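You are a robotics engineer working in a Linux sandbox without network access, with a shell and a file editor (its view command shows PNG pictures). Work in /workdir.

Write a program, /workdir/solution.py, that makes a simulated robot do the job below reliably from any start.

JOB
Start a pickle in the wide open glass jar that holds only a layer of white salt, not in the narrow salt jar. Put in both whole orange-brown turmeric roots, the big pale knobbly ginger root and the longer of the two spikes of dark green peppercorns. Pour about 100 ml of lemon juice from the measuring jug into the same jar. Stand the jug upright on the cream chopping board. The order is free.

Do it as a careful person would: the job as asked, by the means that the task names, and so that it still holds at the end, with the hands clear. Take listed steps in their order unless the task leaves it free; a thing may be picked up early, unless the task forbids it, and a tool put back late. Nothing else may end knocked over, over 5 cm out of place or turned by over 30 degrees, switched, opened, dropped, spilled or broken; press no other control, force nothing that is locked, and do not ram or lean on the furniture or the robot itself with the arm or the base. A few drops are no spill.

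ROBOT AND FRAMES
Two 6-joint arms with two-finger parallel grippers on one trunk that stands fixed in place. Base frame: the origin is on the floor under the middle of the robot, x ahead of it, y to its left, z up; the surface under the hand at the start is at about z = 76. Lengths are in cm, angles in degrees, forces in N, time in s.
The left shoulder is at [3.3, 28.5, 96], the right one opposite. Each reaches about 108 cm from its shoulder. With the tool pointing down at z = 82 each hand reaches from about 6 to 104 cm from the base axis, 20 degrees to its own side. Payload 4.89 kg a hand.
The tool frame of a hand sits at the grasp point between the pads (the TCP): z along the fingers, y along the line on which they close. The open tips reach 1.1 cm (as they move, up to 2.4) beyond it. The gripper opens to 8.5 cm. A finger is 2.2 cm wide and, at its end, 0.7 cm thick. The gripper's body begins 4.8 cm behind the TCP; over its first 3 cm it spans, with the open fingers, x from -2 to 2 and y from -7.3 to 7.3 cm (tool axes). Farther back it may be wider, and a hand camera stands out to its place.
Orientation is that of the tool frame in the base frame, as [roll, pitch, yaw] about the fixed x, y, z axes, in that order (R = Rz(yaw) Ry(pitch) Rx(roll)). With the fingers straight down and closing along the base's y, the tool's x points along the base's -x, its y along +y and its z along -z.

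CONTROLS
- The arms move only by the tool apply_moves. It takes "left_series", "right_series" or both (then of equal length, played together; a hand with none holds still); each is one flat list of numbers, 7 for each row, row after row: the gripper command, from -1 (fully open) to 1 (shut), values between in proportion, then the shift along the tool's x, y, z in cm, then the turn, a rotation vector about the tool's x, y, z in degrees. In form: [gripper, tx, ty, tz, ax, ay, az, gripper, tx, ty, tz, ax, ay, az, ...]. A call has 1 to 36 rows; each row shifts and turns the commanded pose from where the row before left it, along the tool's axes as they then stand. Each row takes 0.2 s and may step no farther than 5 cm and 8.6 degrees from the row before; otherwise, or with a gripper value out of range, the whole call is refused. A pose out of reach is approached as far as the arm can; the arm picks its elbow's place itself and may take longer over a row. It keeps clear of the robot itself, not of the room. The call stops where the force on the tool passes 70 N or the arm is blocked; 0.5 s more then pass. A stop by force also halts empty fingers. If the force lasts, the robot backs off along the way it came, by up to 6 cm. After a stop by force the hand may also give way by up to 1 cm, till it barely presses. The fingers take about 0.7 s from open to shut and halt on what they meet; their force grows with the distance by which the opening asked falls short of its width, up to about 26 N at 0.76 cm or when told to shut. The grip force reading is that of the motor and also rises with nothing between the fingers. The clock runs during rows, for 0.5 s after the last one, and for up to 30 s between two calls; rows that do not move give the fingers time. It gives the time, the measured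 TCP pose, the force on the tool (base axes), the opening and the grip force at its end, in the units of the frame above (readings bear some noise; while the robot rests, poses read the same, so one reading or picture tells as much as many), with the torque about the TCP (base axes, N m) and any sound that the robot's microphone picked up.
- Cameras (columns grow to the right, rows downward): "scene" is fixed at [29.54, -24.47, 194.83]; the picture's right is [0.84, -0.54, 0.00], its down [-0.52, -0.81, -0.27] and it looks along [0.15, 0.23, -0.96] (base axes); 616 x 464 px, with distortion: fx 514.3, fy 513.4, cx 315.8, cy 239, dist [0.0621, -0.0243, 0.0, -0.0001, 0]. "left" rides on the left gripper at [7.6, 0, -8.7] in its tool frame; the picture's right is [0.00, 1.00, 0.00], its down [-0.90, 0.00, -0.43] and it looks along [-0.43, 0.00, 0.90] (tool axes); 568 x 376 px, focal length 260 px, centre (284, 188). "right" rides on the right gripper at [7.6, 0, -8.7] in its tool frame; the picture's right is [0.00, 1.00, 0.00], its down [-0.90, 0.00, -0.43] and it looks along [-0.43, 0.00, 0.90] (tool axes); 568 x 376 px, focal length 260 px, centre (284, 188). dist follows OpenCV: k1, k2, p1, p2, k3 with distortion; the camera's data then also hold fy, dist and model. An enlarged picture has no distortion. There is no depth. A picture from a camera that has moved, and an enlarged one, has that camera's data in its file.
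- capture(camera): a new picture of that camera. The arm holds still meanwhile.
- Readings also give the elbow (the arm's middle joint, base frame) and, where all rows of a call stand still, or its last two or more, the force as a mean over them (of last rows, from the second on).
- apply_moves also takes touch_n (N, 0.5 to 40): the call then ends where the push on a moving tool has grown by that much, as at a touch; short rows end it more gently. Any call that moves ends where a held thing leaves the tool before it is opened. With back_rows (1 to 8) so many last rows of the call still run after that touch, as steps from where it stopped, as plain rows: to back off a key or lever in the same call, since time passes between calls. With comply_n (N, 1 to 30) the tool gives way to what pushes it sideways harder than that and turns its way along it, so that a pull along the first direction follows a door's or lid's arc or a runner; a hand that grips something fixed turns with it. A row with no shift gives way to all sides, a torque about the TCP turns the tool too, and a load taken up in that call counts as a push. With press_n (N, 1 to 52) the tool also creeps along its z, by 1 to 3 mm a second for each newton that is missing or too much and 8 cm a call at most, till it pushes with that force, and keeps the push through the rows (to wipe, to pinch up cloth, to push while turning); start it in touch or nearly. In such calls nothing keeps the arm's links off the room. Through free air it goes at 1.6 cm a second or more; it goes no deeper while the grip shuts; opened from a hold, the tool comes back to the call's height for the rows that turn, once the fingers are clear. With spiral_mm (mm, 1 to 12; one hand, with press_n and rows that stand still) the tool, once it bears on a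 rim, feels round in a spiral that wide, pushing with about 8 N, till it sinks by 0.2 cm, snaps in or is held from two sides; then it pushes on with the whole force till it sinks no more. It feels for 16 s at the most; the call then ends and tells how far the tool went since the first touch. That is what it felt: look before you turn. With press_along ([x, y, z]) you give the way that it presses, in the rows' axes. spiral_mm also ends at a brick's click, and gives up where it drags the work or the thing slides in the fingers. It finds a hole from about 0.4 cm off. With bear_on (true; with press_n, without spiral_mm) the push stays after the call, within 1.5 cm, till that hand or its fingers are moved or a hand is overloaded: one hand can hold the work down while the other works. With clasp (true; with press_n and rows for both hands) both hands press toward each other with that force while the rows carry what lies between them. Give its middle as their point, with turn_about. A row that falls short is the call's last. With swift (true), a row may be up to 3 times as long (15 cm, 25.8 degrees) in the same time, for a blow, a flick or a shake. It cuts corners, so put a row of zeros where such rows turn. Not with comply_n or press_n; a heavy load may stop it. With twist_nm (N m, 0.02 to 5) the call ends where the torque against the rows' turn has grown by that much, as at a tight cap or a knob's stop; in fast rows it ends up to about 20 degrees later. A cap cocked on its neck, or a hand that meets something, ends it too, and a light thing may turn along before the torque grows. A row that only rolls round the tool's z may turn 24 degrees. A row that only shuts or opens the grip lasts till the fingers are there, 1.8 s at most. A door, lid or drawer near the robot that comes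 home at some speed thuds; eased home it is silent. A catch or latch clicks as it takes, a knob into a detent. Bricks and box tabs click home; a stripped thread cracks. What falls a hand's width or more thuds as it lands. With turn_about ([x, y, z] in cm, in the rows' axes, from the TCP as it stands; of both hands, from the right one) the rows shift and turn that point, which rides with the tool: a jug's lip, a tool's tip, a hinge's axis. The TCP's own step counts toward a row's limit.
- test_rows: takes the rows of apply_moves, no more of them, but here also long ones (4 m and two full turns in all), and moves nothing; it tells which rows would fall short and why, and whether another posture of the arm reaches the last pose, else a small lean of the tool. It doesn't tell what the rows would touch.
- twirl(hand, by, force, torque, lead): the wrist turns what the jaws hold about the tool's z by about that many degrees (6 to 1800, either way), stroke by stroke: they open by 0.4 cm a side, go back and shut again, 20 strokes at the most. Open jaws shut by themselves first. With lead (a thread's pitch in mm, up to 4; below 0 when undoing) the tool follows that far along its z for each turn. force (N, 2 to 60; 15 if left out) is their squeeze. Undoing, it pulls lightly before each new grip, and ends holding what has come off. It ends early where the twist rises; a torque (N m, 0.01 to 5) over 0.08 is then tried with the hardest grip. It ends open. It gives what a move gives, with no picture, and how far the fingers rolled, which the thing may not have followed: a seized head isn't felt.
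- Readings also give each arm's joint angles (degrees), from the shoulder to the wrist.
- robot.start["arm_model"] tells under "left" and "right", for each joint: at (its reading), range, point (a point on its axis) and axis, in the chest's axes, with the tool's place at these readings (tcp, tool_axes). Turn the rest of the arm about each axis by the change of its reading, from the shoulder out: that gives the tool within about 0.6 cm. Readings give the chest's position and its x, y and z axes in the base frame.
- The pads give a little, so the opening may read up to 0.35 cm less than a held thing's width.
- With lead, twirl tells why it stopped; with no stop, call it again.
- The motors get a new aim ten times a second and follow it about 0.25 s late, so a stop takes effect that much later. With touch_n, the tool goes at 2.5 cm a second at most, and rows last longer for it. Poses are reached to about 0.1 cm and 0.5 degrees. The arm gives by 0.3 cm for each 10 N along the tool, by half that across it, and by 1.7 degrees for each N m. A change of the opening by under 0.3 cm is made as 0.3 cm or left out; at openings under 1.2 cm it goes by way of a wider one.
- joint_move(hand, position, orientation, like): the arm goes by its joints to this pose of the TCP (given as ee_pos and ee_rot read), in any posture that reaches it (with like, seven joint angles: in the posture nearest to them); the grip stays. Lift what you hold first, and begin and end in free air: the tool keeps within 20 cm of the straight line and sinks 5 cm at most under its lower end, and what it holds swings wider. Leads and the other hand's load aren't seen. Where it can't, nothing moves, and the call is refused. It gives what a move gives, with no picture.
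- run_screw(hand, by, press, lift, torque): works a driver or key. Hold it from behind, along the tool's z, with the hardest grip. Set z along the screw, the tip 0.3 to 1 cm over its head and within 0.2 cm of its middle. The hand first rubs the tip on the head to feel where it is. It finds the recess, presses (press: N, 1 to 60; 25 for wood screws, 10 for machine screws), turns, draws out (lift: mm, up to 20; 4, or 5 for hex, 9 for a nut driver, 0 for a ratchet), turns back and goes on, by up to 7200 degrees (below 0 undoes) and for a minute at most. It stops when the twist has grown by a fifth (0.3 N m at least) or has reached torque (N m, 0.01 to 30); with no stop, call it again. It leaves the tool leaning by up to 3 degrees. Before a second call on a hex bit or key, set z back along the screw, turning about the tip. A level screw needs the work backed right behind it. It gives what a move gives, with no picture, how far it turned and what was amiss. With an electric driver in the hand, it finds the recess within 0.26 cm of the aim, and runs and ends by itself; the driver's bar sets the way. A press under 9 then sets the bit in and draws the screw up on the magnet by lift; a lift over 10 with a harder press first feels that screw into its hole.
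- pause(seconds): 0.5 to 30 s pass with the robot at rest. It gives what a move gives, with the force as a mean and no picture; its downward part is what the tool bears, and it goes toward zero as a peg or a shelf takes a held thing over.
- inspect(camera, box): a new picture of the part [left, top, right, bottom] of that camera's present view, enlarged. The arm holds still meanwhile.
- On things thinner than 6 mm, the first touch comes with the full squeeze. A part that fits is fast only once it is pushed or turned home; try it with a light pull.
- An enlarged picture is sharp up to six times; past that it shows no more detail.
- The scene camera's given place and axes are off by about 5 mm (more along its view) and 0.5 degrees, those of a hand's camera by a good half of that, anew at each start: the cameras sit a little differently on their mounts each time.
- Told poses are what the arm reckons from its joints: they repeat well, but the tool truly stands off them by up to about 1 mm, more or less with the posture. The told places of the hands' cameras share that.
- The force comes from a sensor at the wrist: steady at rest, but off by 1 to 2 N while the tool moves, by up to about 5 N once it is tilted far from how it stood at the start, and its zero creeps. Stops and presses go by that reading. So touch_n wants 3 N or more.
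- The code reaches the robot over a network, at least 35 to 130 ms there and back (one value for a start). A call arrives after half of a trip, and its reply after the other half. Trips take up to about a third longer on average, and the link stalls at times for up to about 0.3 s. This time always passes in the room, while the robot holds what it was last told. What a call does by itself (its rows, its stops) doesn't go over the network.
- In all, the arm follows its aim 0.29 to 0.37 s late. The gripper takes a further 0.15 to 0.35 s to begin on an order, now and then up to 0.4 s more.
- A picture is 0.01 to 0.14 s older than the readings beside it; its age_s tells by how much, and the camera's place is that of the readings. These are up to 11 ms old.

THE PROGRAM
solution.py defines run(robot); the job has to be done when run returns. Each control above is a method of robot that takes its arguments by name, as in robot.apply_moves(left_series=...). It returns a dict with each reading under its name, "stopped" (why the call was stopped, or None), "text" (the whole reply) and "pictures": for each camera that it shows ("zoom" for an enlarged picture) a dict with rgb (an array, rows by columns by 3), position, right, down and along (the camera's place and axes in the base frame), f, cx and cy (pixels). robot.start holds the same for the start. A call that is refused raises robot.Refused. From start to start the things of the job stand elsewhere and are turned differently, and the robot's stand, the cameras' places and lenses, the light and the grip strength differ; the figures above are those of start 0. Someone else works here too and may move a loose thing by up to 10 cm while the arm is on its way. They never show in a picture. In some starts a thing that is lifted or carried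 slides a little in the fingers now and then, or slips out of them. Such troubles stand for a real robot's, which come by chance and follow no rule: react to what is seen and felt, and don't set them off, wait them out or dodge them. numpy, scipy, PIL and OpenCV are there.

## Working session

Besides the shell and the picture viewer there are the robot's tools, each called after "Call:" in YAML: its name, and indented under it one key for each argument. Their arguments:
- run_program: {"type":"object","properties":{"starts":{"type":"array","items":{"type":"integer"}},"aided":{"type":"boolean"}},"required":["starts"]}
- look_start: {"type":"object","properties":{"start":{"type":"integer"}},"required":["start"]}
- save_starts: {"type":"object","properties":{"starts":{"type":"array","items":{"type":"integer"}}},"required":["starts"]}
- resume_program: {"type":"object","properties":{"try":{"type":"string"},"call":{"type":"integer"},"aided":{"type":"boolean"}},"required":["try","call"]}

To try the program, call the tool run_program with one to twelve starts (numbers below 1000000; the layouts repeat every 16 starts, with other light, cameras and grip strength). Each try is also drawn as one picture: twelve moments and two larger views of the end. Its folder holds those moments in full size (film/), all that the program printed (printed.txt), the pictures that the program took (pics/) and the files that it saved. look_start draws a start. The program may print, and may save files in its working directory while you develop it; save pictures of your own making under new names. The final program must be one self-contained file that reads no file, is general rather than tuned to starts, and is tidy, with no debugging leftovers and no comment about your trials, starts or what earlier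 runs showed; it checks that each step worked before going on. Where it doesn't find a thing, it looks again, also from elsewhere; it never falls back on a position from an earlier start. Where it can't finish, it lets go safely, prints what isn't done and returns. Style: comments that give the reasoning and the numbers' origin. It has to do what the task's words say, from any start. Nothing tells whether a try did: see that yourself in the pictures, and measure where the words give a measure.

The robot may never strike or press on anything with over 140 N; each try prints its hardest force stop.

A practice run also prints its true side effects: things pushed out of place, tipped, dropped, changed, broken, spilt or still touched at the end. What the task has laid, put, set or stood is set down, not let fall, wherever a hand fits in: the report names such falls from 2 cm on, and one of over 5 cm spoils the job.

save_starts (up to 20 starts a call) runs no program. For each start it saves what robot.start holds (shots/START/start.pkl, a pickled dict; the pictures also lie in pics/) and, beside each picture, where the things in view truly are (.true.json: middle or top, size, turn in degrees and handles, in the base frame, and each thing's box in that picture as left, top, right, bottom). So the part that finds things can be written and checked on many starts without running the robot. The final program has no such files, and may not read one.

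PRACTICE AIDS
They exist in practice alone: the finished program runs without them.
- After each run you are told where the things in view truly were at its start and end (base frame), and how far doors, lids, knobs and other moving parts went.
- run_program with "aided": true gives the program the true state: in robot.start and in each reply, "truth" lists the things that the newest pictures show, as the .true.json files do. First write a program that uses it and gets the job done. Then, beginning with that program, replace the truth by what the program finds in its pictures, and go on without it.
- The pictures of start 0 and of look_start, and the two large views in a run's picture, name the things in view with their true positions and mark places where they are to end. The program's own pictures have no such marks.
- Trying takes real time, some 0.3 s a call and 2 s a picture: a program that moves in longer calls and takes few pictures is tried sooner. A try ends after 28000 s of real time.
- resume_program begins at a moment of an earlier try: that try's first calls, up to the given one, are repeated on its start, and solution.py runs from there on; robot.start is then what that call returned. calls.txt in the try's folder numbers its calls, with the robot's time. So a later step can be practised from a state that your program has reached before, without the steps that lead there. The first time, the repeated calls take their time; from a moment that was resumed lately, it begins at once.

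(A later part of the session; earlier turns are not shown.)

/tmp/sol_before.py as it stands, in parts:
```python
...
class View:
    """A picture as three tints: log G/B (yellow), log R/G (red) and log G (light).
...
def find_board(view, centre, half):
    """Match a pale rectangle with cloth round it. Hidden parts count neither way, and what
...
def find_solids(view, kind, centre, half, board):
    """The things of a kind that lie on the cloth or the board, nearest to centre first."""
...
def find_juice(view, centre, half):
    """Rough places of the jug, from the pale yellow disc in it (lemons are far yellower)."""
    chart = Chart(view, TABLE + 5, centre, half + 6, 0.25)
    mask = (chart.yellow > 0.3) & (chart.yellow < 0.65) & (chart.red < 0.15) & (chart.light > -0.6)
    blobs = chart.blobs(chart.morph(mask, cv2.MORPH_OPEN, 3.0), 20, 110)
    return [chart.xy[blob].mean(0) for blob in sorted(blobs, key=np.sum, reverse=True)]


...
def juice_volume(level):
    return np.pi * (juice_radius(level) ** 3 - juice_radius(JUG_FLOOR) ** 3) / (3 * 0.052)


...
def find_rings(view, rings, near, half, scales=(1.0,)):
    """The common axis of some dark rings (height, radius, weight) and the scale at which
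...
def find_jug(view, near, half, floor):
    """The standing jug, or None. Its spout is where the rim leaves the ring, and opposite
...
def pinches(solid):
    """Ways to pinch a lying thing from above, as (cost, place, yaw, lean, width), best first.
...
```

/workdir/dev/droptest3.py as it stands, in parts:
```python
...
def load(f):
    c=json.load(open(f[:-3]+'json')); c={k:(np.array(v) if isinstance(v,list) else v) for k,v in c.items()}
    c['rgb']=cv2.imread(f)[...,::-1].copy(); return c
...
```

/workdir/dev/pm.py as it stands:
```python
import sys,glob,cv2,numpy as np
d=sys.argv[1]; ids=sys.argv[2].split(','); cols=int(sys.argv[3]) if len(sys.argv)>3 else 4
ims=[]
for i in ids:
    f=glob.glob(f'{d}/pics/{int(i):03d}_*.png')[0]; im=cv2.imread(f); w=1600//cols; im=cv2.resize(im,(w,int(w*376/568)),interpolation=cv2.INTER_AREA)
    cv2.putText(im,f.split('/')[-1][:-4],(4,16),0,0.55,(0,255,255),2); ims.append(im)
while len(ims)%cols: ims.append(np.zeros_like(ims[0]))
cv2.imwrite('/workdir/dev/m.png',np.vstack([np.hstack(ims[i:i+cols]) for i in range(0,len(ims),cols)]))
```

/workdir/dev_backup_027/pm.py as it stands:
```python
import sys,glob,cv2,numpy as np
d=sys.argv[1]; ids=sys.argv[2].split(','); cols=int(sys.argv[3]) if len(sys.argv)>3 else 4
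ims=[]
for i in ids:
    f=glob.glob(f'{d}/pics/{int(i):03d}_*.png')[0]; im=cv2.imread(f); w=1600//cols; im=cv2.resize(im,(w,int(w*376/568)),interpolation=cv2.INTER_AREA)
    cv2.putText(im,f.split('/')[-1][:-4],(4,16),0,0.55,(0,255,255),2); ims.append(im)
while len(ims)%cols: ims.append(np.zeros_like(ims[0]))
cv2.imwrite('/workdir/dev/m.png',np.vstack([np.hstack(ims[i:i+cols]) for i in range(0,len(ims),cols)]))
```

```bash
cd /workdir && cat > dev/replay96.py <<'EOF'
import sys,glob,json,cv2,numpy as np
sys.path.insert(0,'/workdir'); import solution as S
np.set_printoptions(precision=1,suppress=True,linewidth=200,legacy='1.25')
def view(f):
    c=json.load(open(f[:-3]+'json'))
    c={k:(np.array(v,float) if isinstance(v,list) else v) for k,v in c.items()}; c['rgb']=cv2.imread(f)[...,::-1].copy()
    return S.View(c)
d='runs/035_start96'
board=S.find_board(view(d+'/pics/004_scene.png'),S.WORK_CENTRE,S.WORK_HALF)
for n in (125,129,134,139,143,148,161,165,169,174):
    f=glob.glob(f'{d}/pics/{n}_*.png')[0]; v=view(f)
    s=S.find_solids(v,'ginger',np.array([50.5,-33.6]),8,board)[0]
    ways=S.pinches(s)
    r=v.camera['right']; yaw=np.degrees(np.arctan2(r[1],r[0]))
    print(f[-13:-4],'centre',s.centre,'cam right yaw %.0f'%yaw)
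    seen=set()
    for i,(c,place,y,lean,w) in enumerate(ways[:240]):
        if y//30 in seen: continue
        seen.add(y//30); print('    #%d cost %.2f yaw %d lean %d w %.1f off'%(i,c,y,lean,w),place-s.centre)
EOF
python3 dev/replay96.py
```

```text
/125_left centre [ 49.7 -33.6] cam right yaw -70
    #0 cost 6.49 yaw -90 lean 0 w 3.3 off [-1.2  4.9]
    #6 cost 6.85 yaw 90 lean 0 w 4.2 off [ 0.6 -4.3]
    #18 cost 7.00 yaw 140 lean 0 w 2.4 off [ 2.2 -4.5]
    #68 cost 7.54 yaw -100 lean 0 w 5.7 off [0.1 4.9]
    #77 cost 7.60 yaw 150 lean 0 w 3.1 off [ 1.9 -3.8]
    #94 cost 7.76 yaw 80 lean 0 w 4.2 off [ 0.5 -4.8]
    #98 cost 7.79 yaw -60 lean 0 w 3.3 off [-1.3  4.5]
/129_left centre [ 49.9 -34. ] cam right yaw 20
    #0 cost 6.26 yaw 120 lean 0 w 2.4 off [ 2.  -4.8]
    #2 cost 6.36 yaw 90 lean 0 w 4.6 off [ 0.3 -4.3]
    #6 cost 6.59 yaw -80 lean 0 w 3.1 off [-1.5  4.7]
    #96 cost 7.57 yaw 150 lean 0 w 3.2 off [ 2. -4.]
    #98 cost 7.61 yaw 80 lean 0 w 4.7 off [ 0.3 -4.6]
    #130 cost 7.87 yaw -60 lean 0 w 3.1 off [-1.5  4.9]
134_right centre [ 49.7 -34.3] cam right yaw 180
    #0 cost 5.59 yaw -80 lean 0 w 2.9 off [-1.4  4.4]
    #20 cost 6.33 yaw -60 lean 0 w 2.7 off [-1.6  4.5]
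    #31 cost 6.72 yaw 90 lean 0 w 4.4 off [ 0.4 -3.9]
    #121 cost 7.92 yaw 140 lean 0 w 3.0 off [ 2.2 -4. ]
    #125 cost 7.94 yaw 150 lean 0 w 3.3 off [ 2.2 -3.6]
    #128 cost 7.94 yaw 80 lean 0 w 4.2 off [ 0.3 -4.6]
    #168 cost 8.22 yaw -30 lean 0 w 3.7 off [-1.9  3.6]
/139_left centre [ 49.8 -34. ] cam right yaw 10
    #0 cost 6.05 yaw -80 lean 0 w 3.2 off [-1.5  5.1]
    #1 cost 6.24 yaw 120 lean 0 w 2.4 off [ 2.  -4.8]
    #2 cost 6.33 yaw 90 lean 0 w 4.5 off [ 0.4 -4.3]
    #30 cost 7.07 yaw -60 lean 0 w 3.1 off [-1.7  5.3]
    #54 cost 7.44 yaw 80 lean 0 w 4.6 off [ 0.3 -4.7]
    #120 cost 7.98 yaw 150 lean 0 w 3.3 off [ 1.9 -4. ]
    #133 cost 8.09 yaw -100 lean 0 w 6.0 off [0.  4.8]
143_right centre [ 49.7 -34.3] cam right yaw -180
    #0 cost 5.69 yaw -80 lean 0 w 2.9 off [-1.5  4.5]
    #18 cost 6.41 yaw -60 lean 0 w 2.8 off [-1.5  4.3]
    #31 cost 6.81 yaw 90 lean 0 w 4.4 off [ 0.4 -3.9]
    #91 cost 7.76 yaw 80 lean 0 w 4.2 off [ 0.3 -4.6]
    #97 cost 7.81 yaw 150 lean 0 w 3.4 off [ 2.  -3.4]
    #133 cost 8.02 yaw 140 lean 0 w 2.8 off [ 2.2 -4. ]
    #160 cost 8.19 yaw -30 lean 0 w 3.6 off [-1.9  3.6]
/148_left centre [ 49.8 -34. ] cam right yaw 10
    #0 cost 6.30 yaw 120 lean 0 w 2.4 off [ 2.  -4.8]
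    #2 cost 6.57 yaw 90 lean 0 w 4.6 off [ 0.4 -4.3]
    #8 cost 6.83 yaw -80 lean 0 w 3.1 off [-1.5  4.9]
    #79 cost 7.65 yaw 150 lean 0 w 3.3 off [ 2. -4.]
    #98 cost 7.82 yaw 80 lean 0 w 4.7 off [ 0.4 -4.7]
    #127 cost 8.06 yaw -60 lean 0 w 3.1 off [-1.5  5. ]
/161_left centre [ 49.9 -33.9] cam right yaw 90
    #0 cost 5.66 yaw -80 lean 0 w 2.9 off [-1.5  4.2]
    #29 cost 6.85 yaw -60 lean 0 w 3.0 off [-1.5  4.5]
    #31 cost 6.87 yaw 90 lean 0 w 4.8 off [ 0.4 -3.8]
    #42 cost 7.15 yaw 140 lean 0 w 3.1 off [ 2.  -3.8]
    #53 cost 7.38 yaw 150 lean 0 w 3.3 off [ 2.1 -3.6]
    #88 cost 7.80 yaw 80 lean 0 w 4.7 off [ 0.3 -4.9]
    #149 cost 8.22 yaw -160 lean 0 w 2.3 off [2.8 2.4]
    #185 cost 8.41 yaw -30 lean 0 w 3.8 off [-2.1  4.1]
/165_left centre [ 49.9 -34. ] cam right yaw 10
    #0 cost 6.38 yaw 120 lean 0 w 2.4 off [ 2.  -4.8]
    #2 cost 6.53 yaw 90 lean 0 w 4.6 off [ 0.3 -4.2]
    #7 cost 6.81 yaw -80 lean 0 w 3.2 off [-1.5  4.7]
    #68 cost 7.58 yaw 150 lean 0 w 3.2 off [ 1.9 -4. ]
    #85 cost 7.70 yaw 80 lean 0 w 4.7 off [ 0.3 -4.6]
    #139 cost 8.11 yaw -60 lean 0 w 3.1 off [-1.7  5.3]
    #177 cost 8.44 yaw -100 lean 0 w 5.4 off [-0.2  5.2]
169_right centre [ 49.9 -34.3] cam right yaw -150
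    #0 cost 5.89 yaw -80 lean 0 w 3.1 off [-1.3  4.3]
    #13 cost 6.42 yaw -60 lean 0 w 2.9 off [-1.4  4.3]
    #38 cost 7.08 yaw 90 lean 0 w 4.2 off [ 0.5 -3.9]
    #78 cost 7.65 yaw 150 lean 0 w 2.9 off [ 2.1 -3.8]
    #92 cost 7.79 yaw 80 lean 0 w 4.1 off [ 0.4 -5. ]
    #134 cost 8.14 yaw 120 lean 0 w 4.8 off [ 0.8 -4.4]
    #137 cost 8.16 yaw -30 lean 0 w 2.2 off [-2.5  4.2]
/174_left centre [ 49.8 -34. ] cam right yaw 10
    #0 cost 6.21 yaw 120 lean 0 w 2.4 off [ 1.9 -4.8]
    #3 cost 6.46 yaw 90 lean 0 w 4.6 off [ 0.4 -4.2]
    #6 cost 6.63 yaw -80 lean 0 w 3.1 off [-1.4  4.7]
    #100 cost 7.70 yaw 80 lean 0 w 4.6 off [ 0.4 -4.6]
    #110 cost 7.86 yaw 150 lean 0 w 3.2 off [ 2.3 -4.2]
    #116 cost 7.91 yaw -60 lean 0 w 3.1 off [-1.5  4.9]
    #159 cost 8.30 yaw -100 lean 0 w 5.4 off [-0.2  5.2]
```

```bash
cd /workdir && python3 dev/pickcmp.py runs/035_start122 runs/035_start106; sed -n 44,62p runs/035_start122/calls.txt; python3 - <<'EOF'
import json,numpy as np,cv2
ims=[]
for f in ['035_start122/pics/067_right','035_start122/pics/094_right','035_start106/pics/067_right']:
    try:
        c=json.load(open('/workdir/runs/'+f+'.json')); print(f,c['position'],c['along'],c['right'])
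    except Exception as e: print(e)
EOF
ls runs/035_start106/pics/*.png | xargs -n1 basename | tr '\n' ' '; cat dev/exp6.py
```

```text
start12 /038_left turm b0 l yaw   90 lean   0 mid -2.0 w 1.4 0.8s | turm b0 l yaw   90 lean   0 mid -2.0 w 1.4 0.8s 
start12 067_right turm b0 r yaw -100 lean  20 mid -2.6 w 1.4 0.6s | turm b0 r yaw  -90 lean  20 mid -0.6 w 3.1 0.6s   <<<
start12 094_right turm b0 r yaw  -60 lean -25 mid -1.2 w 1.3 0.6s | turm b0 r yaw  -60 lean -25 mid -1.2 w 1.3 0.6s 
start12 121_right spik b0 r yaw  130 lean   0 mid -2.3 w 1.0 0.6s | spik b0 r yaw  130 lean   0 mid -2.3 w 1.0 0.7s 
start12 147_right ging b0 r yaw   90 lean   0 mid -5.0 w 3.0 0.8s | ging b0 r yaw   90 lean   0 mid -5.0 w 3.0 0.9s 
start10 /038_left turm b0 l yaw   80 lean   0 mid -1.9 w 1.5 0.8s | turm b0 l yaw   80 lean   0 mid -1.9 w 1.5 0.8s 
start10 067_right turm b0 r yaw -100 lean  20 mid -2.7 w 1.3 0.6s | turm b0 r yaw  -90 lean  20 mid -0.6 w 3.0 0.6s   <<<
start10 096_right spik b0 r yaw  130 lean   0 mid -2.5 w 1.1 0.6s | spik b0 r yaw  130 lean   0 mid -2.5 w 1.1 0.6s 
start10 122_right ging b0 r yaw   90 lean   0 mid -4.9 w 3.0 0.7s | ging b0 r yaw   90 lean   0 mid -4.9 w 3.0 0.9s 
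44 95.2 s pause
45 95.4 s inspect
46 100.7 s apply_moves
47 103.5 s apply_moves
48 104.6 s pause
49 104.8 s capture
50 109.1 s apply_moves
51 110.3 s pause
52 110.4 s capture
53 113.2 s apply_moves
54 117.5 s apply_moves
55 119.3 s apply_moves
56 120.2 s apply_moves
57 121.5 s apply_moves
58 123.2 s apply_moves
59 125.0 s apply_moves
60 126.0 s apply_moves
61 129.6 s apply_moves
62 129.8 s capture
035_start122/pics/067_right [29.71, -21.53, 96.45] [-0.0012, -0.426, -0.9047] [1.0, 0.0006, -0.0016]
035_start122/pics/094_right [26.34, -23.29, 96.51] [0.2178, -0.3682, -0.9039] [0.865, 0.5017, 0.0041]
035_start106/pics/067_right [23.78, -36.42, 96.39] [0.2774, 0.3339, -0.9009] [-0.7658, 0.6431, 0.0026]
000_left.png 000_right.png 000_scene.png 004_scene.png 008_zoom.png 011_zoom.png 015_zoom.png 021_zoom.png 025_zoom.png 028_zoom.png 032_right.png 038_left.png 048_zoom.png 058_zoom.png 063_right.png 067_right.png 077_zoom.png 086_zoom.png 091_right.png 096_right.png 106_zoom.png 115_zoom.png 119_right.png 122_right.png 132_zoom.png 141_zoom.png 144_zoom.png 146_zoom.png 150_right.png 158_zoom.png 168_right.png 178_zoom.png 180_right.png 182_scene.png 185_zoom.png 188_zoom.png 191_right.png 199_zoom.png 208_right.png 218_zoom.png 220_right.png 223_scene.png 226_zoom.png 229_zoom.png 231_zoom.png 233_zoom.png 235_right.png 
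CFG={}
def plan_picks(solid, ways, poses_now, obstacles):
    """Picks by some pinches that are within reach and free, the best first. Staying near where
    a hand is counts a little, so that a second look does not upset the choice without need."""
    outline = cv2.convexHull(solid.points.astype(np.float32))[:, 0]
    body = np.concatenate([at_height(outline, solid.floor + share * THICKNESS[solid.kind])
                           for share in (0.2, 0.8)])
    found = []
    for (cost, place, yaw, width), hand, lean in product(ways, HANDS, CFG["leans"]):
        opening = min(max(width + 3.0, 4.5), 8.5)
        grasp = make_pose(place, 0, yaw, lean * heading(yaw))
        if lean and (lean * heading(yaw) @ (solid.centre - place) > 0) != CFG["toward"]: continue
        grasp[:3] -= (fingertip(width) - CFG["back"]) * at_height(axes_of(grasp)[:2, 2], 0.0)
        grasp[2] = solid.floor + 0.1 - to_base(grasp, hand_points(min(width, 3.0)))[:, 2].min()
        hover = look_pose(hand, grasp[:3], yaw, 9.0)
        spare = slack(hand, hover, grasp)
        if spare < 1:
            continue
        free = room(hand, np.linspace(hover, grasp, 4), hand_points(opening), obstacles).min()
        now = poses_now[hand]
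        cost += (0.03 * max(15 - spare, 0) + 0.4 * max(3.5 - free, 0) + 0.02 * abs(lean)
                 + min(0.05 * apart(now, hover) + 0.01 * abs(wrap(now[5] - yaw)), 0.5))
        if free > 0.8:
            load = Load(to_tool(grasp, body), width)
            found.append((cost, Pick(hand, hover, grasp, opening, load)))
    return [pick for _, pick in sorted(found, key=lambda entry: entry[0])]



def _run(robot):
    job=Job(robot); job.survey(); arms=job.arms
    places=list(job.hints['turmeric'][:2])
    for place in places:
        for toward,back in [(True,0.6),(True,1.4),(True,2.0),(True,2.6),(False,0.6),(False,0.0)]*2:
            CFG.update(leans=(20,-25),toward=toward,back=back); job.hints['turmeric']=[place]
            try: job.take('turmeric'); res='ok'
            except Trouble as e: res=str(e)
            t=min(TRUE('turmeric root'),key=lambda t:apart(t['centre'],arms.pose[job.hand]),default=None)
            g=job.taken_from.grasp if job.taken_from else np.zeros(6)
            print('RES',toward,back,res,round(arms.gap(job.hand),2),'lean',round(np.hypot(*g[3:5])),t and (t['size'],to_tool(arms.pose[job.hand],np.array(t['centre'])),t['tilt']))
            if res.startswith('no hand'): continue
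            place=g[:2]
            job.recover()
    job.park()
```

```bash
cd /workdir && python3 dev/pm.py runs/035_start106 144,146,150,158,168,178,180,185,188,191,199,208,218,220,226,229 4; sed -n 1418,1520p solution.py; sed -n 1160,1187p solution.py
```

```text
    def find_standing_jug(self):
        """Measure the jug from above, and with that how much has been poured. Just set down,
        it may rock and its juice swing, so two looks in a row have to agree."""
        earlier = None
        for _ in range(6):
            self.hints["jug"] = [self.jug.foot[:2]]
            self.jug = self.search("jug")
            if (earlier and apart(earlier.foot, self.jug.foot) < 0.2
                    and abs(earlier.level - self.jug.level) < 0.1):
                break
            earlier = self.jug
        else:
            raise Trouble("the jug does not come to rest")
        left = juice_volume((earlier.level + self.jug.level) / 2)
        if not self.has_poured:
            self.full = left
        self.poured = self.full - left

    def take_jug(self, purpose):
        arms = self.arms
        hand, hold = self.choose_hold(purpose)
        arms.opening[hand] = JUG_OPENING
        self.travel(hand, raised(hand_on(self.jug, hold), ABOVE_HOLD))
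        seen = measure_jug(arms.look(hand), self.jug)
        if seen is None or apart(seen.foot, self.jug.foot) > 1.5:
            raise Trouble("the jug is not where it was")
        self.jug.foot[:2] = seen.foot[:2]
        grasp = hand_on(self.jug, hold)
        arms.line(hand, raised(grasp, ABOVE_HOLD))
        if not arms.line(hand, grasp, 0.5, touch=5):
            raise Trouble("the fingers met the jug's rim or handle")
        arms.set_fingers(hand, 0)
        self.check_clamp(JUG_GAP, 0.2)
        self.load, self.hold, self.taken_from = jug_load(hold), hold, self.jug
        arms.follow(hand, [grasp, raised(grasp, 3)], gently=True)
        self.check_clamp(JUG_GAP, 0.2)
        self.load.width = arms.gap(hand)

    def check_clamp(self, gap, tolerance):
        if abs(self.arms.gap(self.hand) - gap) > tolerance:
            raise Trouble("the fingers are not flat on the jug's handle and wall")

    def bring_over_jar(self):
        """Returns the heading of the spout."""
        for _ in range(3):
            way = self.choose_pour(self.hand, self.hold, self.arms.pose[self.hand])
            if way is None:
                break
            self.travel(self.hand, jar_peek(self.jar, way[1], self.hold))
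            if self.see_jar_again():
                self.travel(self.hand, pour_pose(self.jar, way[1], self.hold, 0))
                return way[1]
        raise Trouble("the jug cannot be brought over the jar")

    def tip(self, spout, tilts):
        poses = [pour_pose(self.jar, spout, self.hold, tilt) for tilt in tilts]
        return self.arms.play(self.hand, np.array([self.arms.pose[self.hand], *poses]))

    def pour_once(self, spout):
        """The flowing part is one call, so that a stall of the link cannot prolong it."""
        amount = min(WANTED_ML - self.poured, FIRST_ML)
        tilts = pour_tilts(self.full - self.poured, amount)
        done = self.tip(spout, np.linspace(0, tilts[0], 17)[1:])
        if done:
            self.has_poured = True
            done = self.tip(spout, tilts)
        axis = jug_in(self.arms.pose[self.hand], self.hold).axes[:, 2]
        tilt = np.degrees(np.arctan2(np.hypot(*axis[:2]), axis[2]))
        if not (self.tip(spout, np.linspace(tilt, 0, 21)[1:]) and done):
            raise Trouble("the arm was stopped while it poured")

    def pour(self):
        for _ in range(4):
            self.find_standing_jug()
            if self.poured >= ENOUGH_ML:
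                return
            self.take_jug(self.choose_pour)
            spout = self.bring_over_jar()
            # A slide of 1 cm toward the handle's bend, where the jug could pivot, narrows the
            # gap by this much; it is then set down and taken anew.
            self.check_clamp(self.load.width, 0.06)
            self.pour_once(spout)
            # If this hand does not reach the board, the other one takes over from the table.
            self.set_jug_down(self.bring_over_board() or self.taken_from)
        raise Trouble(f"only {self.poured:.0f} ml have run out")

    def bring_over_board(self):
        """Returns the jug as it is to stand there, or None if this hand does not reach."""
        for _ in range(3):
            way = self.choose_stand(self.hand, self.hold, self.arms.pose[self.hand])
            if way is None:
                break
            self.travel(self.hand, board_peek(way[1], self.hold))
            found = self.sight("board", self.board.centre)
            self.board = found[0] if found else self.board
            if self.board.covers(way[1].foot[:2], -5.5):
                return way[1]
        return None

    def set_jug_down(self, stand):
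        """Lower it till it bears on something, which must be at the height expected."""
        arms, hand = self.arms, self.hand
        pose = hand_on(stand, self.hold)
            places.append(self.board.centre)
        return places

    def leads(self, kind):
        """Where to look: where it was last seen, where a new scene picture suggests it, and
        where a hand's camera does from high over each part of the table."""
        while self.hints.get(kind):
            yield self.hints[kind].pop(0)
        self.park()
        yield from self.guesses(self.arms.scene(), kind, WORK_CENTRE, WORK_HALF)
        for place in np.array(LOOKOUTS, float):
            if self.hover_over(place, TABLE, 32):
                yield from self.guesses(self.arms.look(self.hand), kind, place, 22)

    def search(self, kind):
        """Follow the leads till a close look confirms one."""
        # The looks are from as near as shows the whole thing and its surroundings.
        glass = {"jar": (JAR_RIM, JAR_LOOK), "jug": (TABLE + JUG_RIM, 14)}
        z, distance = glass.get(kind, (TABLE, 20))
        for place in self.leads(kind):
            for _ in range(3):
                found = self.hover_over(place, z, distance) and self.sight(kind, place)
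                if not found:
                    break
                thing, seen_at = found
                if kind not in glass or apart(seen_at, place) < 3:
                    return thing
                place = seen_at     # glass is measured well only from straight above
```

View /workdir/dev/m.png

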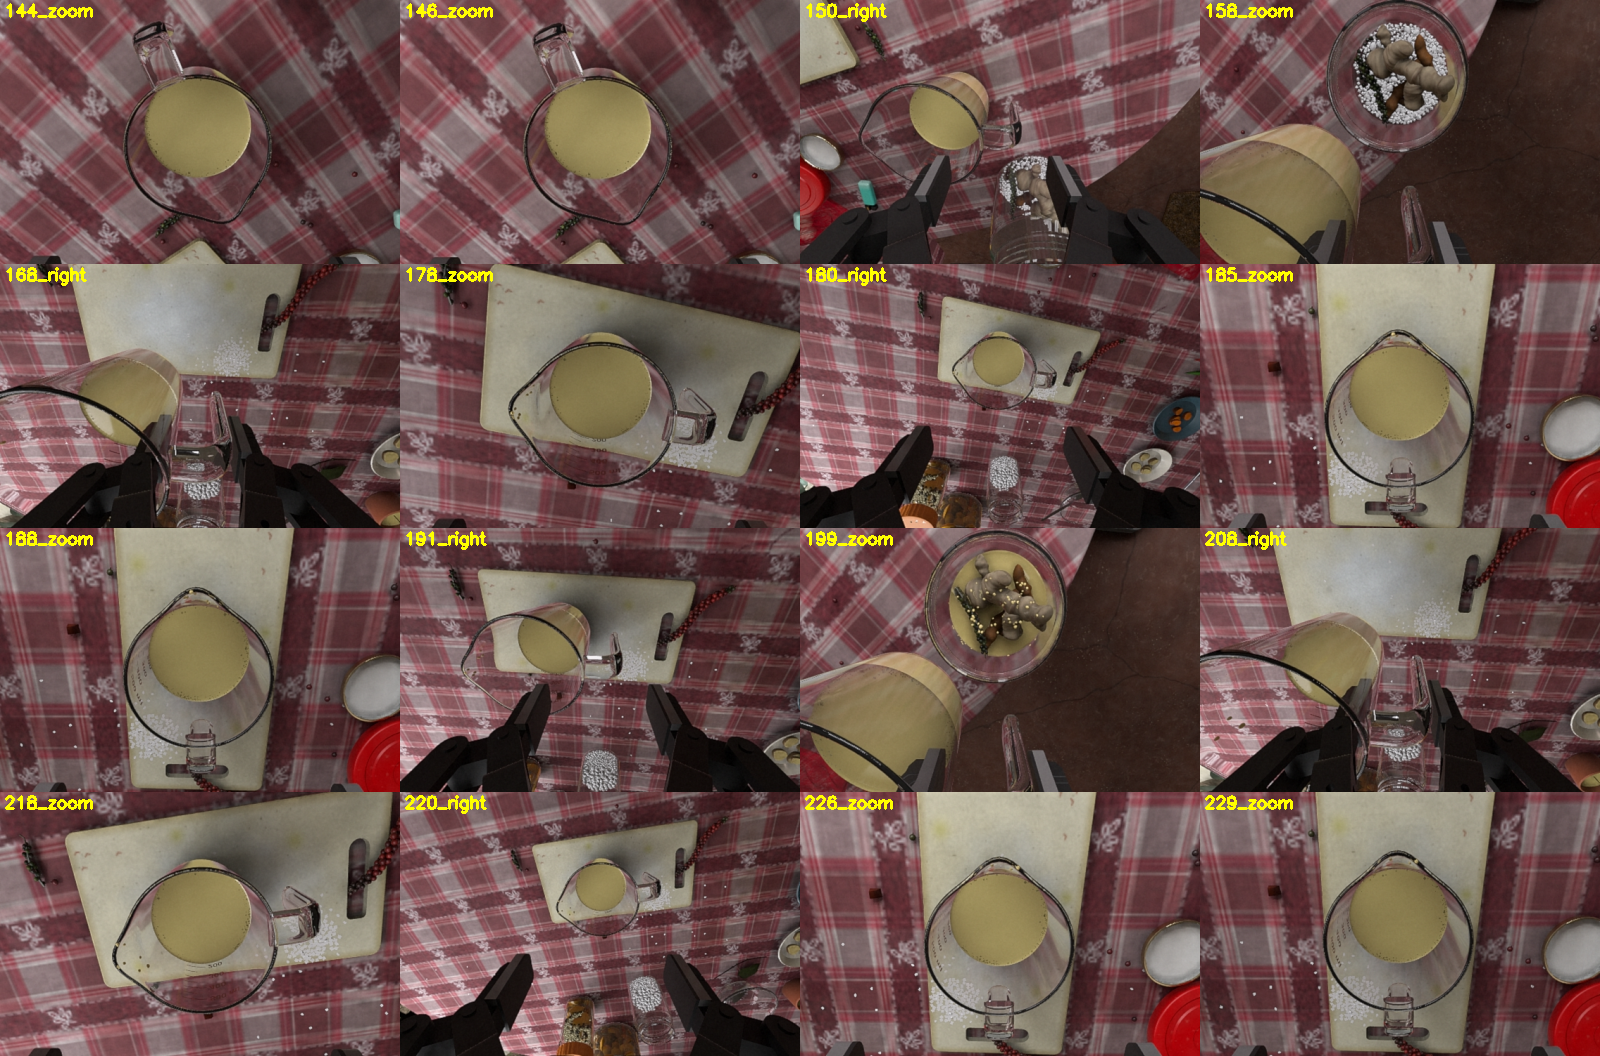

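```bash
cd /workdir && grep -n "^def find_jug" solution.py; awk '/^def measure_jug/,/^# ---.*planning/' solution.py | head -120; awk '/^def find_jug/,/^def measure_jug/' solution.py | head -40; sed -n 540,600p solution.py
```

```text
613:def find_jug(view, near, half, floor):
def measure_jug(view, guess):
    """Fit a standing jug's place, turn and filling to its rim and the juice's edge, or None.

    Only the part of the edge that is seen through the mouth counts, as the wall bends the
    light. The unknowns are the jug's shift, its turn and the juice's level.
    """
    def moved(p):
        return Jug(guess.foot + p[:3], jug_axes(p[3]) @ guess.axes, p[4])

    def from_axis(jug, points, level):
        """Where the points are seen at a level of the jug, in its own frame."""
        seen_at = view.slide(points[:, :2], points[:, 2:], jug.foot[2] + level)
        return (seen_at - jug.foot[:2]) @ jug.axes[:2, :2]

    def trace_juice(jug, level, reach):
        ring = jug.at(level * UP) + juice_radius(level) * OUTWARD
        points, clear = trace(view, ring, OUTWARD, reach, edge=True)
        return points, clear * (apart(from_axis(jug, ring, JUG_RIM), [0, 0]) < JUG_RING - 0.5)

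    def misfit(p, rim, edge):
        rim, edge = from_axis(moved(p), rim, JUG_RIM), from_axis(moved(p), edge, p[4])
        off = np.concatenate([apart(rim, [0, 0]) - jug_outline(bearing(rim.T)),
                              apart(edge, [0, 0]) - juice_radius(p[4])])
        return np.append(np.arctan(off / 0.1), p[:4] / [2, 2, 0.3, 20])     # strays count little

    p = np.zeros(5)
    p[4] = max(np.arange(0.6, 10.6, 0.2), key=lambda level: trace_juice(guess, level, 0.1)[1].sum())
    for reach in (0.4, 0.4, 0.2):
        jug = moved(p)
        outline = jug.at(jug_outline(AROUND)[:, None] * OUTWARD + JUG_RIM * UP)
        rim, rim_clear = trace(view, outline, OUTWARD @ jug.axes.T, reach)
        edge, edge_clear = trace_juice(jug, p[4], reach)
        rim, edge = rim[rim_clear > 0.15], edge[edge_clear > 0.12]
        fit = least_squares(misfit, p, args=(rim, edge))
        p = fit.x
    close = np.abs(fit.fun[:-4]) < 0.7
    if close[:len(rim)].sum() < 25 or close[len(rim):].sum() < 10:
        return None
    return moved(p * [1, 1, 0, 1, 1])       # a change in height is the camera's error


# ---------------------------------------------------------------------------- planning
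def find_jug(view, near, half, floor):
    """The standing jug, or None. Its spout is where the rim leaves the ring, and opposite
    to that the handle's bend shows as a dark patch 7.6 cm from the axis."""
    found = find_rings(view, [(floor + JUG_RIM, JUG_RING, 1.0)], near, half)
    if found is None:
        return None
    centre = found[0]
    chart = Chart(view, floor + JUG_RIM, centre, 10, 0.07)
    votes = cv2.GaussianBlur(line_votes(chart), (0, 0), 1.5)
    shifts = np.array(list(product(np.arange(-0.3, 0.35, 0.1), repeat=2)))
    bend = np.array([[-7.6, y, JUG_RIM - 1.3] for y in np.linspace(-0.8, 0.8, 8)])
    model = np.concatenate([jug_outline(AROUND)[:, None] * OUTWARD + JUG_RIM * UP, bend])

    def match(spout):
        points = Jug(at_height(centre, floor), jug_axes(spout)).at(model)
        seen_at = view.slide(points[:, :2], points[:, 2:], floor + JUG_RIM) + shifts[:, None]
        cells = np.round((seen_at - chart.xy[0, 0]) / chart.cell).astype(int)
        scores = votes[tuple(np.clip(cells, 0, len(votes) - 1).T)].sum(0)
        return scores.max(), spout, np.argmax(scores)

    _, spout, shift = max(map(match, AROUND))
    return measure_jug(view, Jug(at_height(centre + shifts[shift], floor), jug_axes(spout)))


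def measure_jug(view, guess):
        steps = np.arange(-100, 101) * chart.cell
        off = np.abs(np.hypot(*np.meshgrid(steps, steps)) - radius * np.reshape(scales, (-1, 1, 1)))
        on, beside = (band / band.sum((1, 2), keepdims=True)
                      for band in (off < 0.12, (off > 0.3) & (off < 0.6)))
        votes, in_sight = line_votes(chart), np.maximum(correlate(chart.seen, on.mean(0)), 0.6)
        scores += weight / in_sight * [correlate(votes, kernel) for kernel in on - beside]
    scores *= apart(chart.xy, near) < half
    scale, row, column = np.unravel_index(np.argmax(scores), scores.shape)
    return (chart.xy[row, column], scales[scale]) if scores.max() > 0.15 else None


def trace(view, points, outward, reach, edge=False):
    """Search across a curve for a dark line or, with edge, for where the yellow ends.

    Returns the points found and how clear each is (0 where the search is out of sight).
    """
    steps = np.arange(-reach - 0.3, reach + 0.3, 0.02)
    across = points[:, None] + steps[:, None] * outward[:, None]
    tints = cv2.blur(view.sample(across), (3, 1))
    if edge:
        response = (tints[:, 10:-20] - tints[:, 20:-10])[..., YELLOW]
    else:
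        red = cv2.blur(tints[..., RED] + tints[..., LIGHT], (7, 1))
        response = np.minimum(red[:, :-30], red[:, 30:]) - red[:, 15:-15]
    response = np.nan_to_num(response)
    return across[np.arange(len(points)), response.argmax(1) + 15], response.max(1)


def find_jar(view, near, half):
    """The likeliest rim of the wide jar as (x, y, radius), and the share of it that shows.

    No other rim here is as wide and high, but from a hand's camera the jar's own shoulder
    looks just as wide, so the two are sought together. The radius is left free, since a
    camera that sits too high or too low makes it seem to differ.
    """
    rings = [(JAR_RIM, JAR_RING, 2 / 3), (JAR_SHOULDER, SHOULDER_RING, 1 / 3)]
    found = find_rings(view, rings, near, half, np.linspace(0.94, 1.06, 9))
    if found is None:
        return None, 0.0
    ring = first = np.append(found[0], found[1] * JAR_RING)

    def misfit(p, points):
        return np.append(apart(points, p) - p[2], p[2] - first[2])

    for reach in (0.3, 0.15):
        curve = at_height(ring[:2], JAR_RIM) + ring[2] * OUTWARD
        points, clear = trace(view, curve, OUTWARD, reach)
        fit = least_squares(misfit, ring, args=(points[clear > 0.08],), loss="cauchy", f_scale=0.05)
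        ring = fit.x
    if abs(ring[2] - JAR_RING) > 0.35:
        return None, 0.0
    in_sight = max(np.isfinite(view.sample(curve[None])).mean(), 0.7)
    return ring, np.sum(np.abs(fit.fun) < 0.08) / len(AROUND) / in_sight


def camera_error(looks):
    """How far a hand's camera sits off its told place, in the tool frame.

    Each look is (tool axes, told place, rim as found). From whichever side, the rim is
    truly in one place and of its known size. The mount is good to about 0.5 cm.
    """
```

```bash
cd /workdir && cat > dev/replay106.py <<'EOF'
import sys,glob,json,cv2,numpy as np
sys.path.insert(0,'/workdir'); import solution as S
np.set_printoptions(precision=2,suppress=True,linewidth=200,legacy='1.25')
def view(f):
    c=json.load(open(f[:-3]+'json'))
    c={k:(np.array(v,float) if isinstance(v,list) else v) for k,v in c.items()}; c['rgb']=cv2.imread(f)[...,::-1].copy()
    return S.View(c)
d='runs/035_start106'
for n in (178,180,185,218,220,226):
    f=glob.glob(f'{d}/pics/{n}_*.png')[0]; v=view(f); near=np.array([84.6,-23.0])
    print(f[-13:-4],v.position)
    for floor,half in ((S.TABLE,12),(S.BOARD_TOP,12),(S.BOARD_TOP,3)):
        r=S.find_rings(v,[(floor+S.JUG_RIM,S.JUG_RING,1.0)],near,half); j=S.find_jug(v,near,half,floor)
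        print('   ',floor,half,r and r[0],j and (j.foot,round(j.level,2),round(S.juice_volume(j.level))))
EOF
python3 dev/replay106.py
echo; for d in runs/03[1235]_*; do n=$(ls $d/pics/*_scene.png | wc -l); t=$(grep -c Trouble $d/printed.txt); echo -n "$(basename $d):$n/$t  "; done
```

```text
/178_zoom [ 81.79 -15.12 110.1 ]
    76.0 12 [ 89.61 -16.94] None
    76.8 12 [ 83.03 -22.68] (array([ 83.02, -22.65,  76.8 ]), 4.32, 202)
    76.8 3 [ 83.   -22.71] (array([ 83.02, -22.65,  76.8 ]), 4.32, 202)
180_right [ 81.79 -15.12 110.1 ]
    76.0 12 [ 89.68 -17.01] None
    76.8 12 [ 83.03 -22.68] (array([ 83.02, -22.66,  76.8 ]), 4.3, 201)
    76.8 3 [ 83.   -22.71] (array([ 83.02, -22.66,  76.8 ]), 4.3, 201)
/185_zoom [ 75.14 -22.85 110.04]
    76.0 12 [ 83.66 -22.96] (array([ 83.1 , -22.88,  76.  ]), 4.37, 205)
    76.8 12 [ 83.1  -22.89] (array([ 83.1 , -22.88,  76.8 ]), 4.35, 204)
    76.8 3 [ 83.14 -22.85] (array([ 83.1 , -22.88,  76.8 ]), 4.35, 204)
/218_zoom [ 84.53 -15.51 110.17]
    76.0 12 [ 90.59 -17.36] None
    76.8 12 [ 83.24 -22.82] (array([ 83.28, -22.77,  76.8 ]), 3.85, 178)
    76.8 3 [ 83.28 -22.78] (array([ 83.28, -22.77,  76.8 ]), 3.86, 178)
220_right [ 84.53 -15.52 110.18]
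    76.0 12 [ 90.59 -17.29] None
    76.8 12 [ 83.24 -22.82] (array([ 83.28, -22.78,  76.8 ]), 3.82, 176)
    76.8 3 [ 83.28 -22.78] (array([ 83.28, -22.78,  76.8 ]), 3.82, 176)
/226_zoom [ 75.47 -23.04 109.83]
    76.0 12 [ 83.8  -23.17] (array([ 83.3, -23. ,  76. ]), 3.87, 179)
    76.8 12 [ 83.31 -23.03] (array([ 83.3, -23. ,  76.8]), 3.87, 178)
    76.8 3 [ 83.35 -22.99] (array([ 83.3, -23. ,  76.8]), 3.87, 178)

031_start56:2/0  031_start57:2/0  031_start58:3/0  031_start59:2/0  031_start60:2/0  031_start61:2/0  031_start62:3/1  031_start78:2/0  032_start80:2/0  032_start81:2/0  032_start82:2/0  032_start83:2/0  032_start84:2/0  032_start85:2/0  032_start86:2/0  032_start87:2/0  033_start88:2/0  033_start89:3/1  033_start90:5/3  033_start91:2/0  033_start92:2/0  033_start93:2/0  033_start94:2/0  033_start95:2/0  035_start100:2/0  035_start101:2/0  035_start106:4/0  035_start122:3/1  035_start96:3/1  035_start97:3/1  035_start98:5/0  035_start99:12/6  
```

```bash
cd /workdir && ls runs/035_start98/pics/*.png | xargs -n1 basename | tr '\n' ' '; echo; ls runs/031_start58/pics/*.png | xargs -n1 basename | tr '\n' ' '; grep -n 'elif kind == "jug":' -A9 dev/p7_job.py; grep -n "covers" dev/p*.py
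```

```text
000_left.png 000_right.png 000_scene.png 004_scene.png 008_zoom.png 011_zoom.png 015_zoom.png 021_zoom.png 025_zoom.png 028_scene.png 032_left.png 035_zoom.png 039_left.png 045_right.png 055_zoom.png 065_zoom.png 069_right.png 073_right.png 083_zoom.png 093_zoom.png 096_right.png 100_right.png 110_zoom.png 119_zoom.png 124_right.png 129_left.png 138_zoom.png 147_zoom.png 151_zoom.png 153_zoom.png 158_right.png 166_zoom.png 174_right.png 184_zoom.png 186_right.png 189_zoom.png 191_right.png 194_scene.png 197_zoom.png 200_right.png 208_zoom.png 216_right.png 226_zoom.png 228_right.png 230_scene.png 233_zoom.png 236_zoom.png 238_zoom.png 240_zoom.png 242_right.png 
000_left.png 000_right.png 000_scene.png 004_scene.png 008_zoom.png 010_right.png 014_zoom.png 017_zoom.png 021_zoom.png 026_zoom.png 030_zoom.png 033_zoom.png 037_left.png 041_left.png 051_zoom.png 061_zoom.png 066_right.png 070_right.png 081_zoom.png 091_zoom.png 094_right.png 098_right.png 108_zoom.png 117_zoom.png 121_right.png 124_right.png 134_zoom.png 143_zoom.png 146_zoom.png 149_zoom.png 153_right.png 161_zoom.png 171_right.png 181_zoom.png 183_right.png 185_scene.png 188_zoom.png 191_zoom.png 193_zoom.png 195_zoom.png 197_right.png 146:        elif kind == "jug":
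147-            for box in (around(place, TABLE + JUG_RIM), None):
148-                view = self.arms.look(hand, None, box)
149-                jug = find_jug(view, place, MOVED, TABLE)
150-                if jug and self.board.covers(jug.foot[:2]):
151-                    jug = find_jug(view, jug.foot, 3, BOARD_TOP)
152-                if jug:
153-                    return jug, jug.foot[:2]
154-        else:
155-            view = self.arms.look(hand, self.load)
dev/p3_vis.py:96:    def covers(self, xy, margin=0.0):
dev/p3_vis.py:127:        inside, out_to = board.covers(grid), board.covers(grid, 1.5)
dev/p3_vis.py:160:    on_board = board.covers(view.slide(chart.xy, height, BOARD_TOP), 0.3)
dev/p3_vis.py:202:    white &= ~board.covers(chart.xy, 1.0)
dev/p7_job.py:150:                if jug and self.board.covers(jug.foot[:2]):
dev/p7_job.py:473:            if self.board.covers(way[1].foot[:2], -5.5):
dev/p7_job.py:499:        return self.board.covers(self.jug.foot[:2], -4.0)       # the radius of its foot
dev/plantest.py:14:            if apart(jar,c2)>13 and apart(jar,c2-7*heading(sp2))>9 and not Board(bc,J.board.yaw).covers(np.array([jar,c2]),6.5).any(): break
```

```bash
cd /workdir && python3 dev/pm.py runs/035_start98 4,25,28,32,35,184,186,189,191,197,226,233 4; cat > dev/replay98.py <<'EOF'
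import sys,glob,json,cv2,numpy as np
sys.path.insert(0,'/workdir'); import solution as S
np.set_printoptions(precision=2,suppress=True,linewidth=200,legacy='1.25')
def view(f):
    c=json.load(open(f[:-3]+'json'))
    c={k:(np.array(v,float) if isinstance(v,list) else v) for k,v in c.items()}; c['rgb']=cv2.imread(f)[...,::-1].copy()
    return S.View(c)
d='runs/035_start98'
for n in (4,28): print(n,S.find_juice(view(glob.glob(f'{d}/pics/{n:03d}_*.png')[0]),S.WORK_CENTRE,S.WORK_HALF))
for d,ns,near in (('runs/035_start98',(184,186,189,191,197,226,228,233),(78.3,-12.9)),('runs/031_start58',(181,183,188),(83.3,-23))):
  for n in ns:
    f=glob.glob(f'{d}/pics/{n}_*.png')[0]; v=view(f); near=np.array(near)
    print(f[-13:-4],v.position)
    for floor,half in ((S.TABLE,12),(S.BOARD_TOP,12)):
        r=S.find_rings(v,[(floor+S.JUG_RIM,S.JUG_RING,1.0)],near,half); j=S.find_jug(v,near,half,floor)
        print('   ',floor,half,r and r[0],j and (j.foot,round(j.level,2),round(S.juice_volume(j.level))))
EOF
python3 dev/replay98.py
```

```text
4 []
28 []
/184_zoom [ 79.69  -5.28 110.19]
    76.0 12 [ 78.06 -12.72] (array([ 78.1 , -12.63,  76.  ]), 4.83, 229)
    76.8 12 [ 78.06 -12.44] (array([ 78.1 , -12.61,  76.8 ]), 4.83, 229)
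186_right [ 79.69  -5.28 110.19]
    76.0 12 [ 78.06 -12.72] (array([ 78.1 , -12.63,  76.  ]), 4.8, 228)
    76.8 12 [ 78.06 -12.44] (array([ 78.1 , -12.62,  76.8 ]), 4.8, 228)
/189_zoom [ 79.49  -5.01 110.11]
    76.0 12 [ 78.06 -12.72] (array([ 78.1 , -12.67,  76.  ]), 4.83, 229)
    76.8 12 [ 78.06 -12.44] (array([ 78.11, -12.65,  76.8 ]), 4.83, 229)
191_right [ 79.49  -5.01 110.11]
    76.0 12 [ 78.06 -12.72] (array([ 78.11, -12.63,  76.  ]), 4.84, 230)
    76.8 12 [ 78.06 -12.44] (array([ 78.12, -12.62,  76.8 ]), 4.83, 229)
/197_zoom [ 70.42 -13.55 109.96]
    76.0 12 [ 78.48 -12.51] (array([ 78.36, -12.55,  76.  ]), 4.85, 231)
    76.8 12 [ 78.06 -12.51] (array([ 78.35, -12.55,  76.8 ]), 4.84, 230)
/226_zoom [ 76.85  -5.43 110.2 ]
    76.0 12 [ 78.34 -13.14] (array([ 78.28, -13.02,  76.  ]), 4.51, 212)
    76.8 12 [ 78.2  -12.86] (array([ 78.28, -13.  ,  76.8 ]), 4.51, 212)
228_right [ 76.85  -5.43 110.2 ]
    76.0 12 [ 78.27 -13.14] (array([ 78.29, -13.01,  76.  ]), 4.51, 212)
    76.8 12 [ 78.2  -12.79] (array([ 78.29, -12.98,  76.8 ]), 4.51, 212)
/233_zoom [ 70.62 -14.14 109.81]
    76.0 12 [ 78.62 -12.86] (array([ 78.5 , -12.92,  76.  ]), 4.54, 214)
    76.8 12 [ 78.27 -12.93] (array([ 78.5 , -12.92,  76.8 ]), 4.54, 214)
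/181_zoom [ 84.71 -15.18 110.22]
    76.0 12 [ 90.62 -16.87] None
    76.8 12 [ 85.44 -23.38] (array([ 85.43, -23.31,  76.8 ]), 3.2, 144)
183_right [ 84.71 -15.18 110.22]
    76.0 12 [ 90.62 -16.94] None
    76.8 12 [ 85.44 -23.38] (array([ 85.41, -23.33,  76.8 ]), 3.09, 138)
/188_zoom [ 76.65 -24.45 110.23]
    76.0 12 [ 86.42 -23.45] (array([ 85.68, -23.44,  76.  ]), 3.04, 135)
    76.8 12 [ 85.72 -23.45] (array([ 85.66, -23.44,  76.8 ]), 3.04, 135)
```

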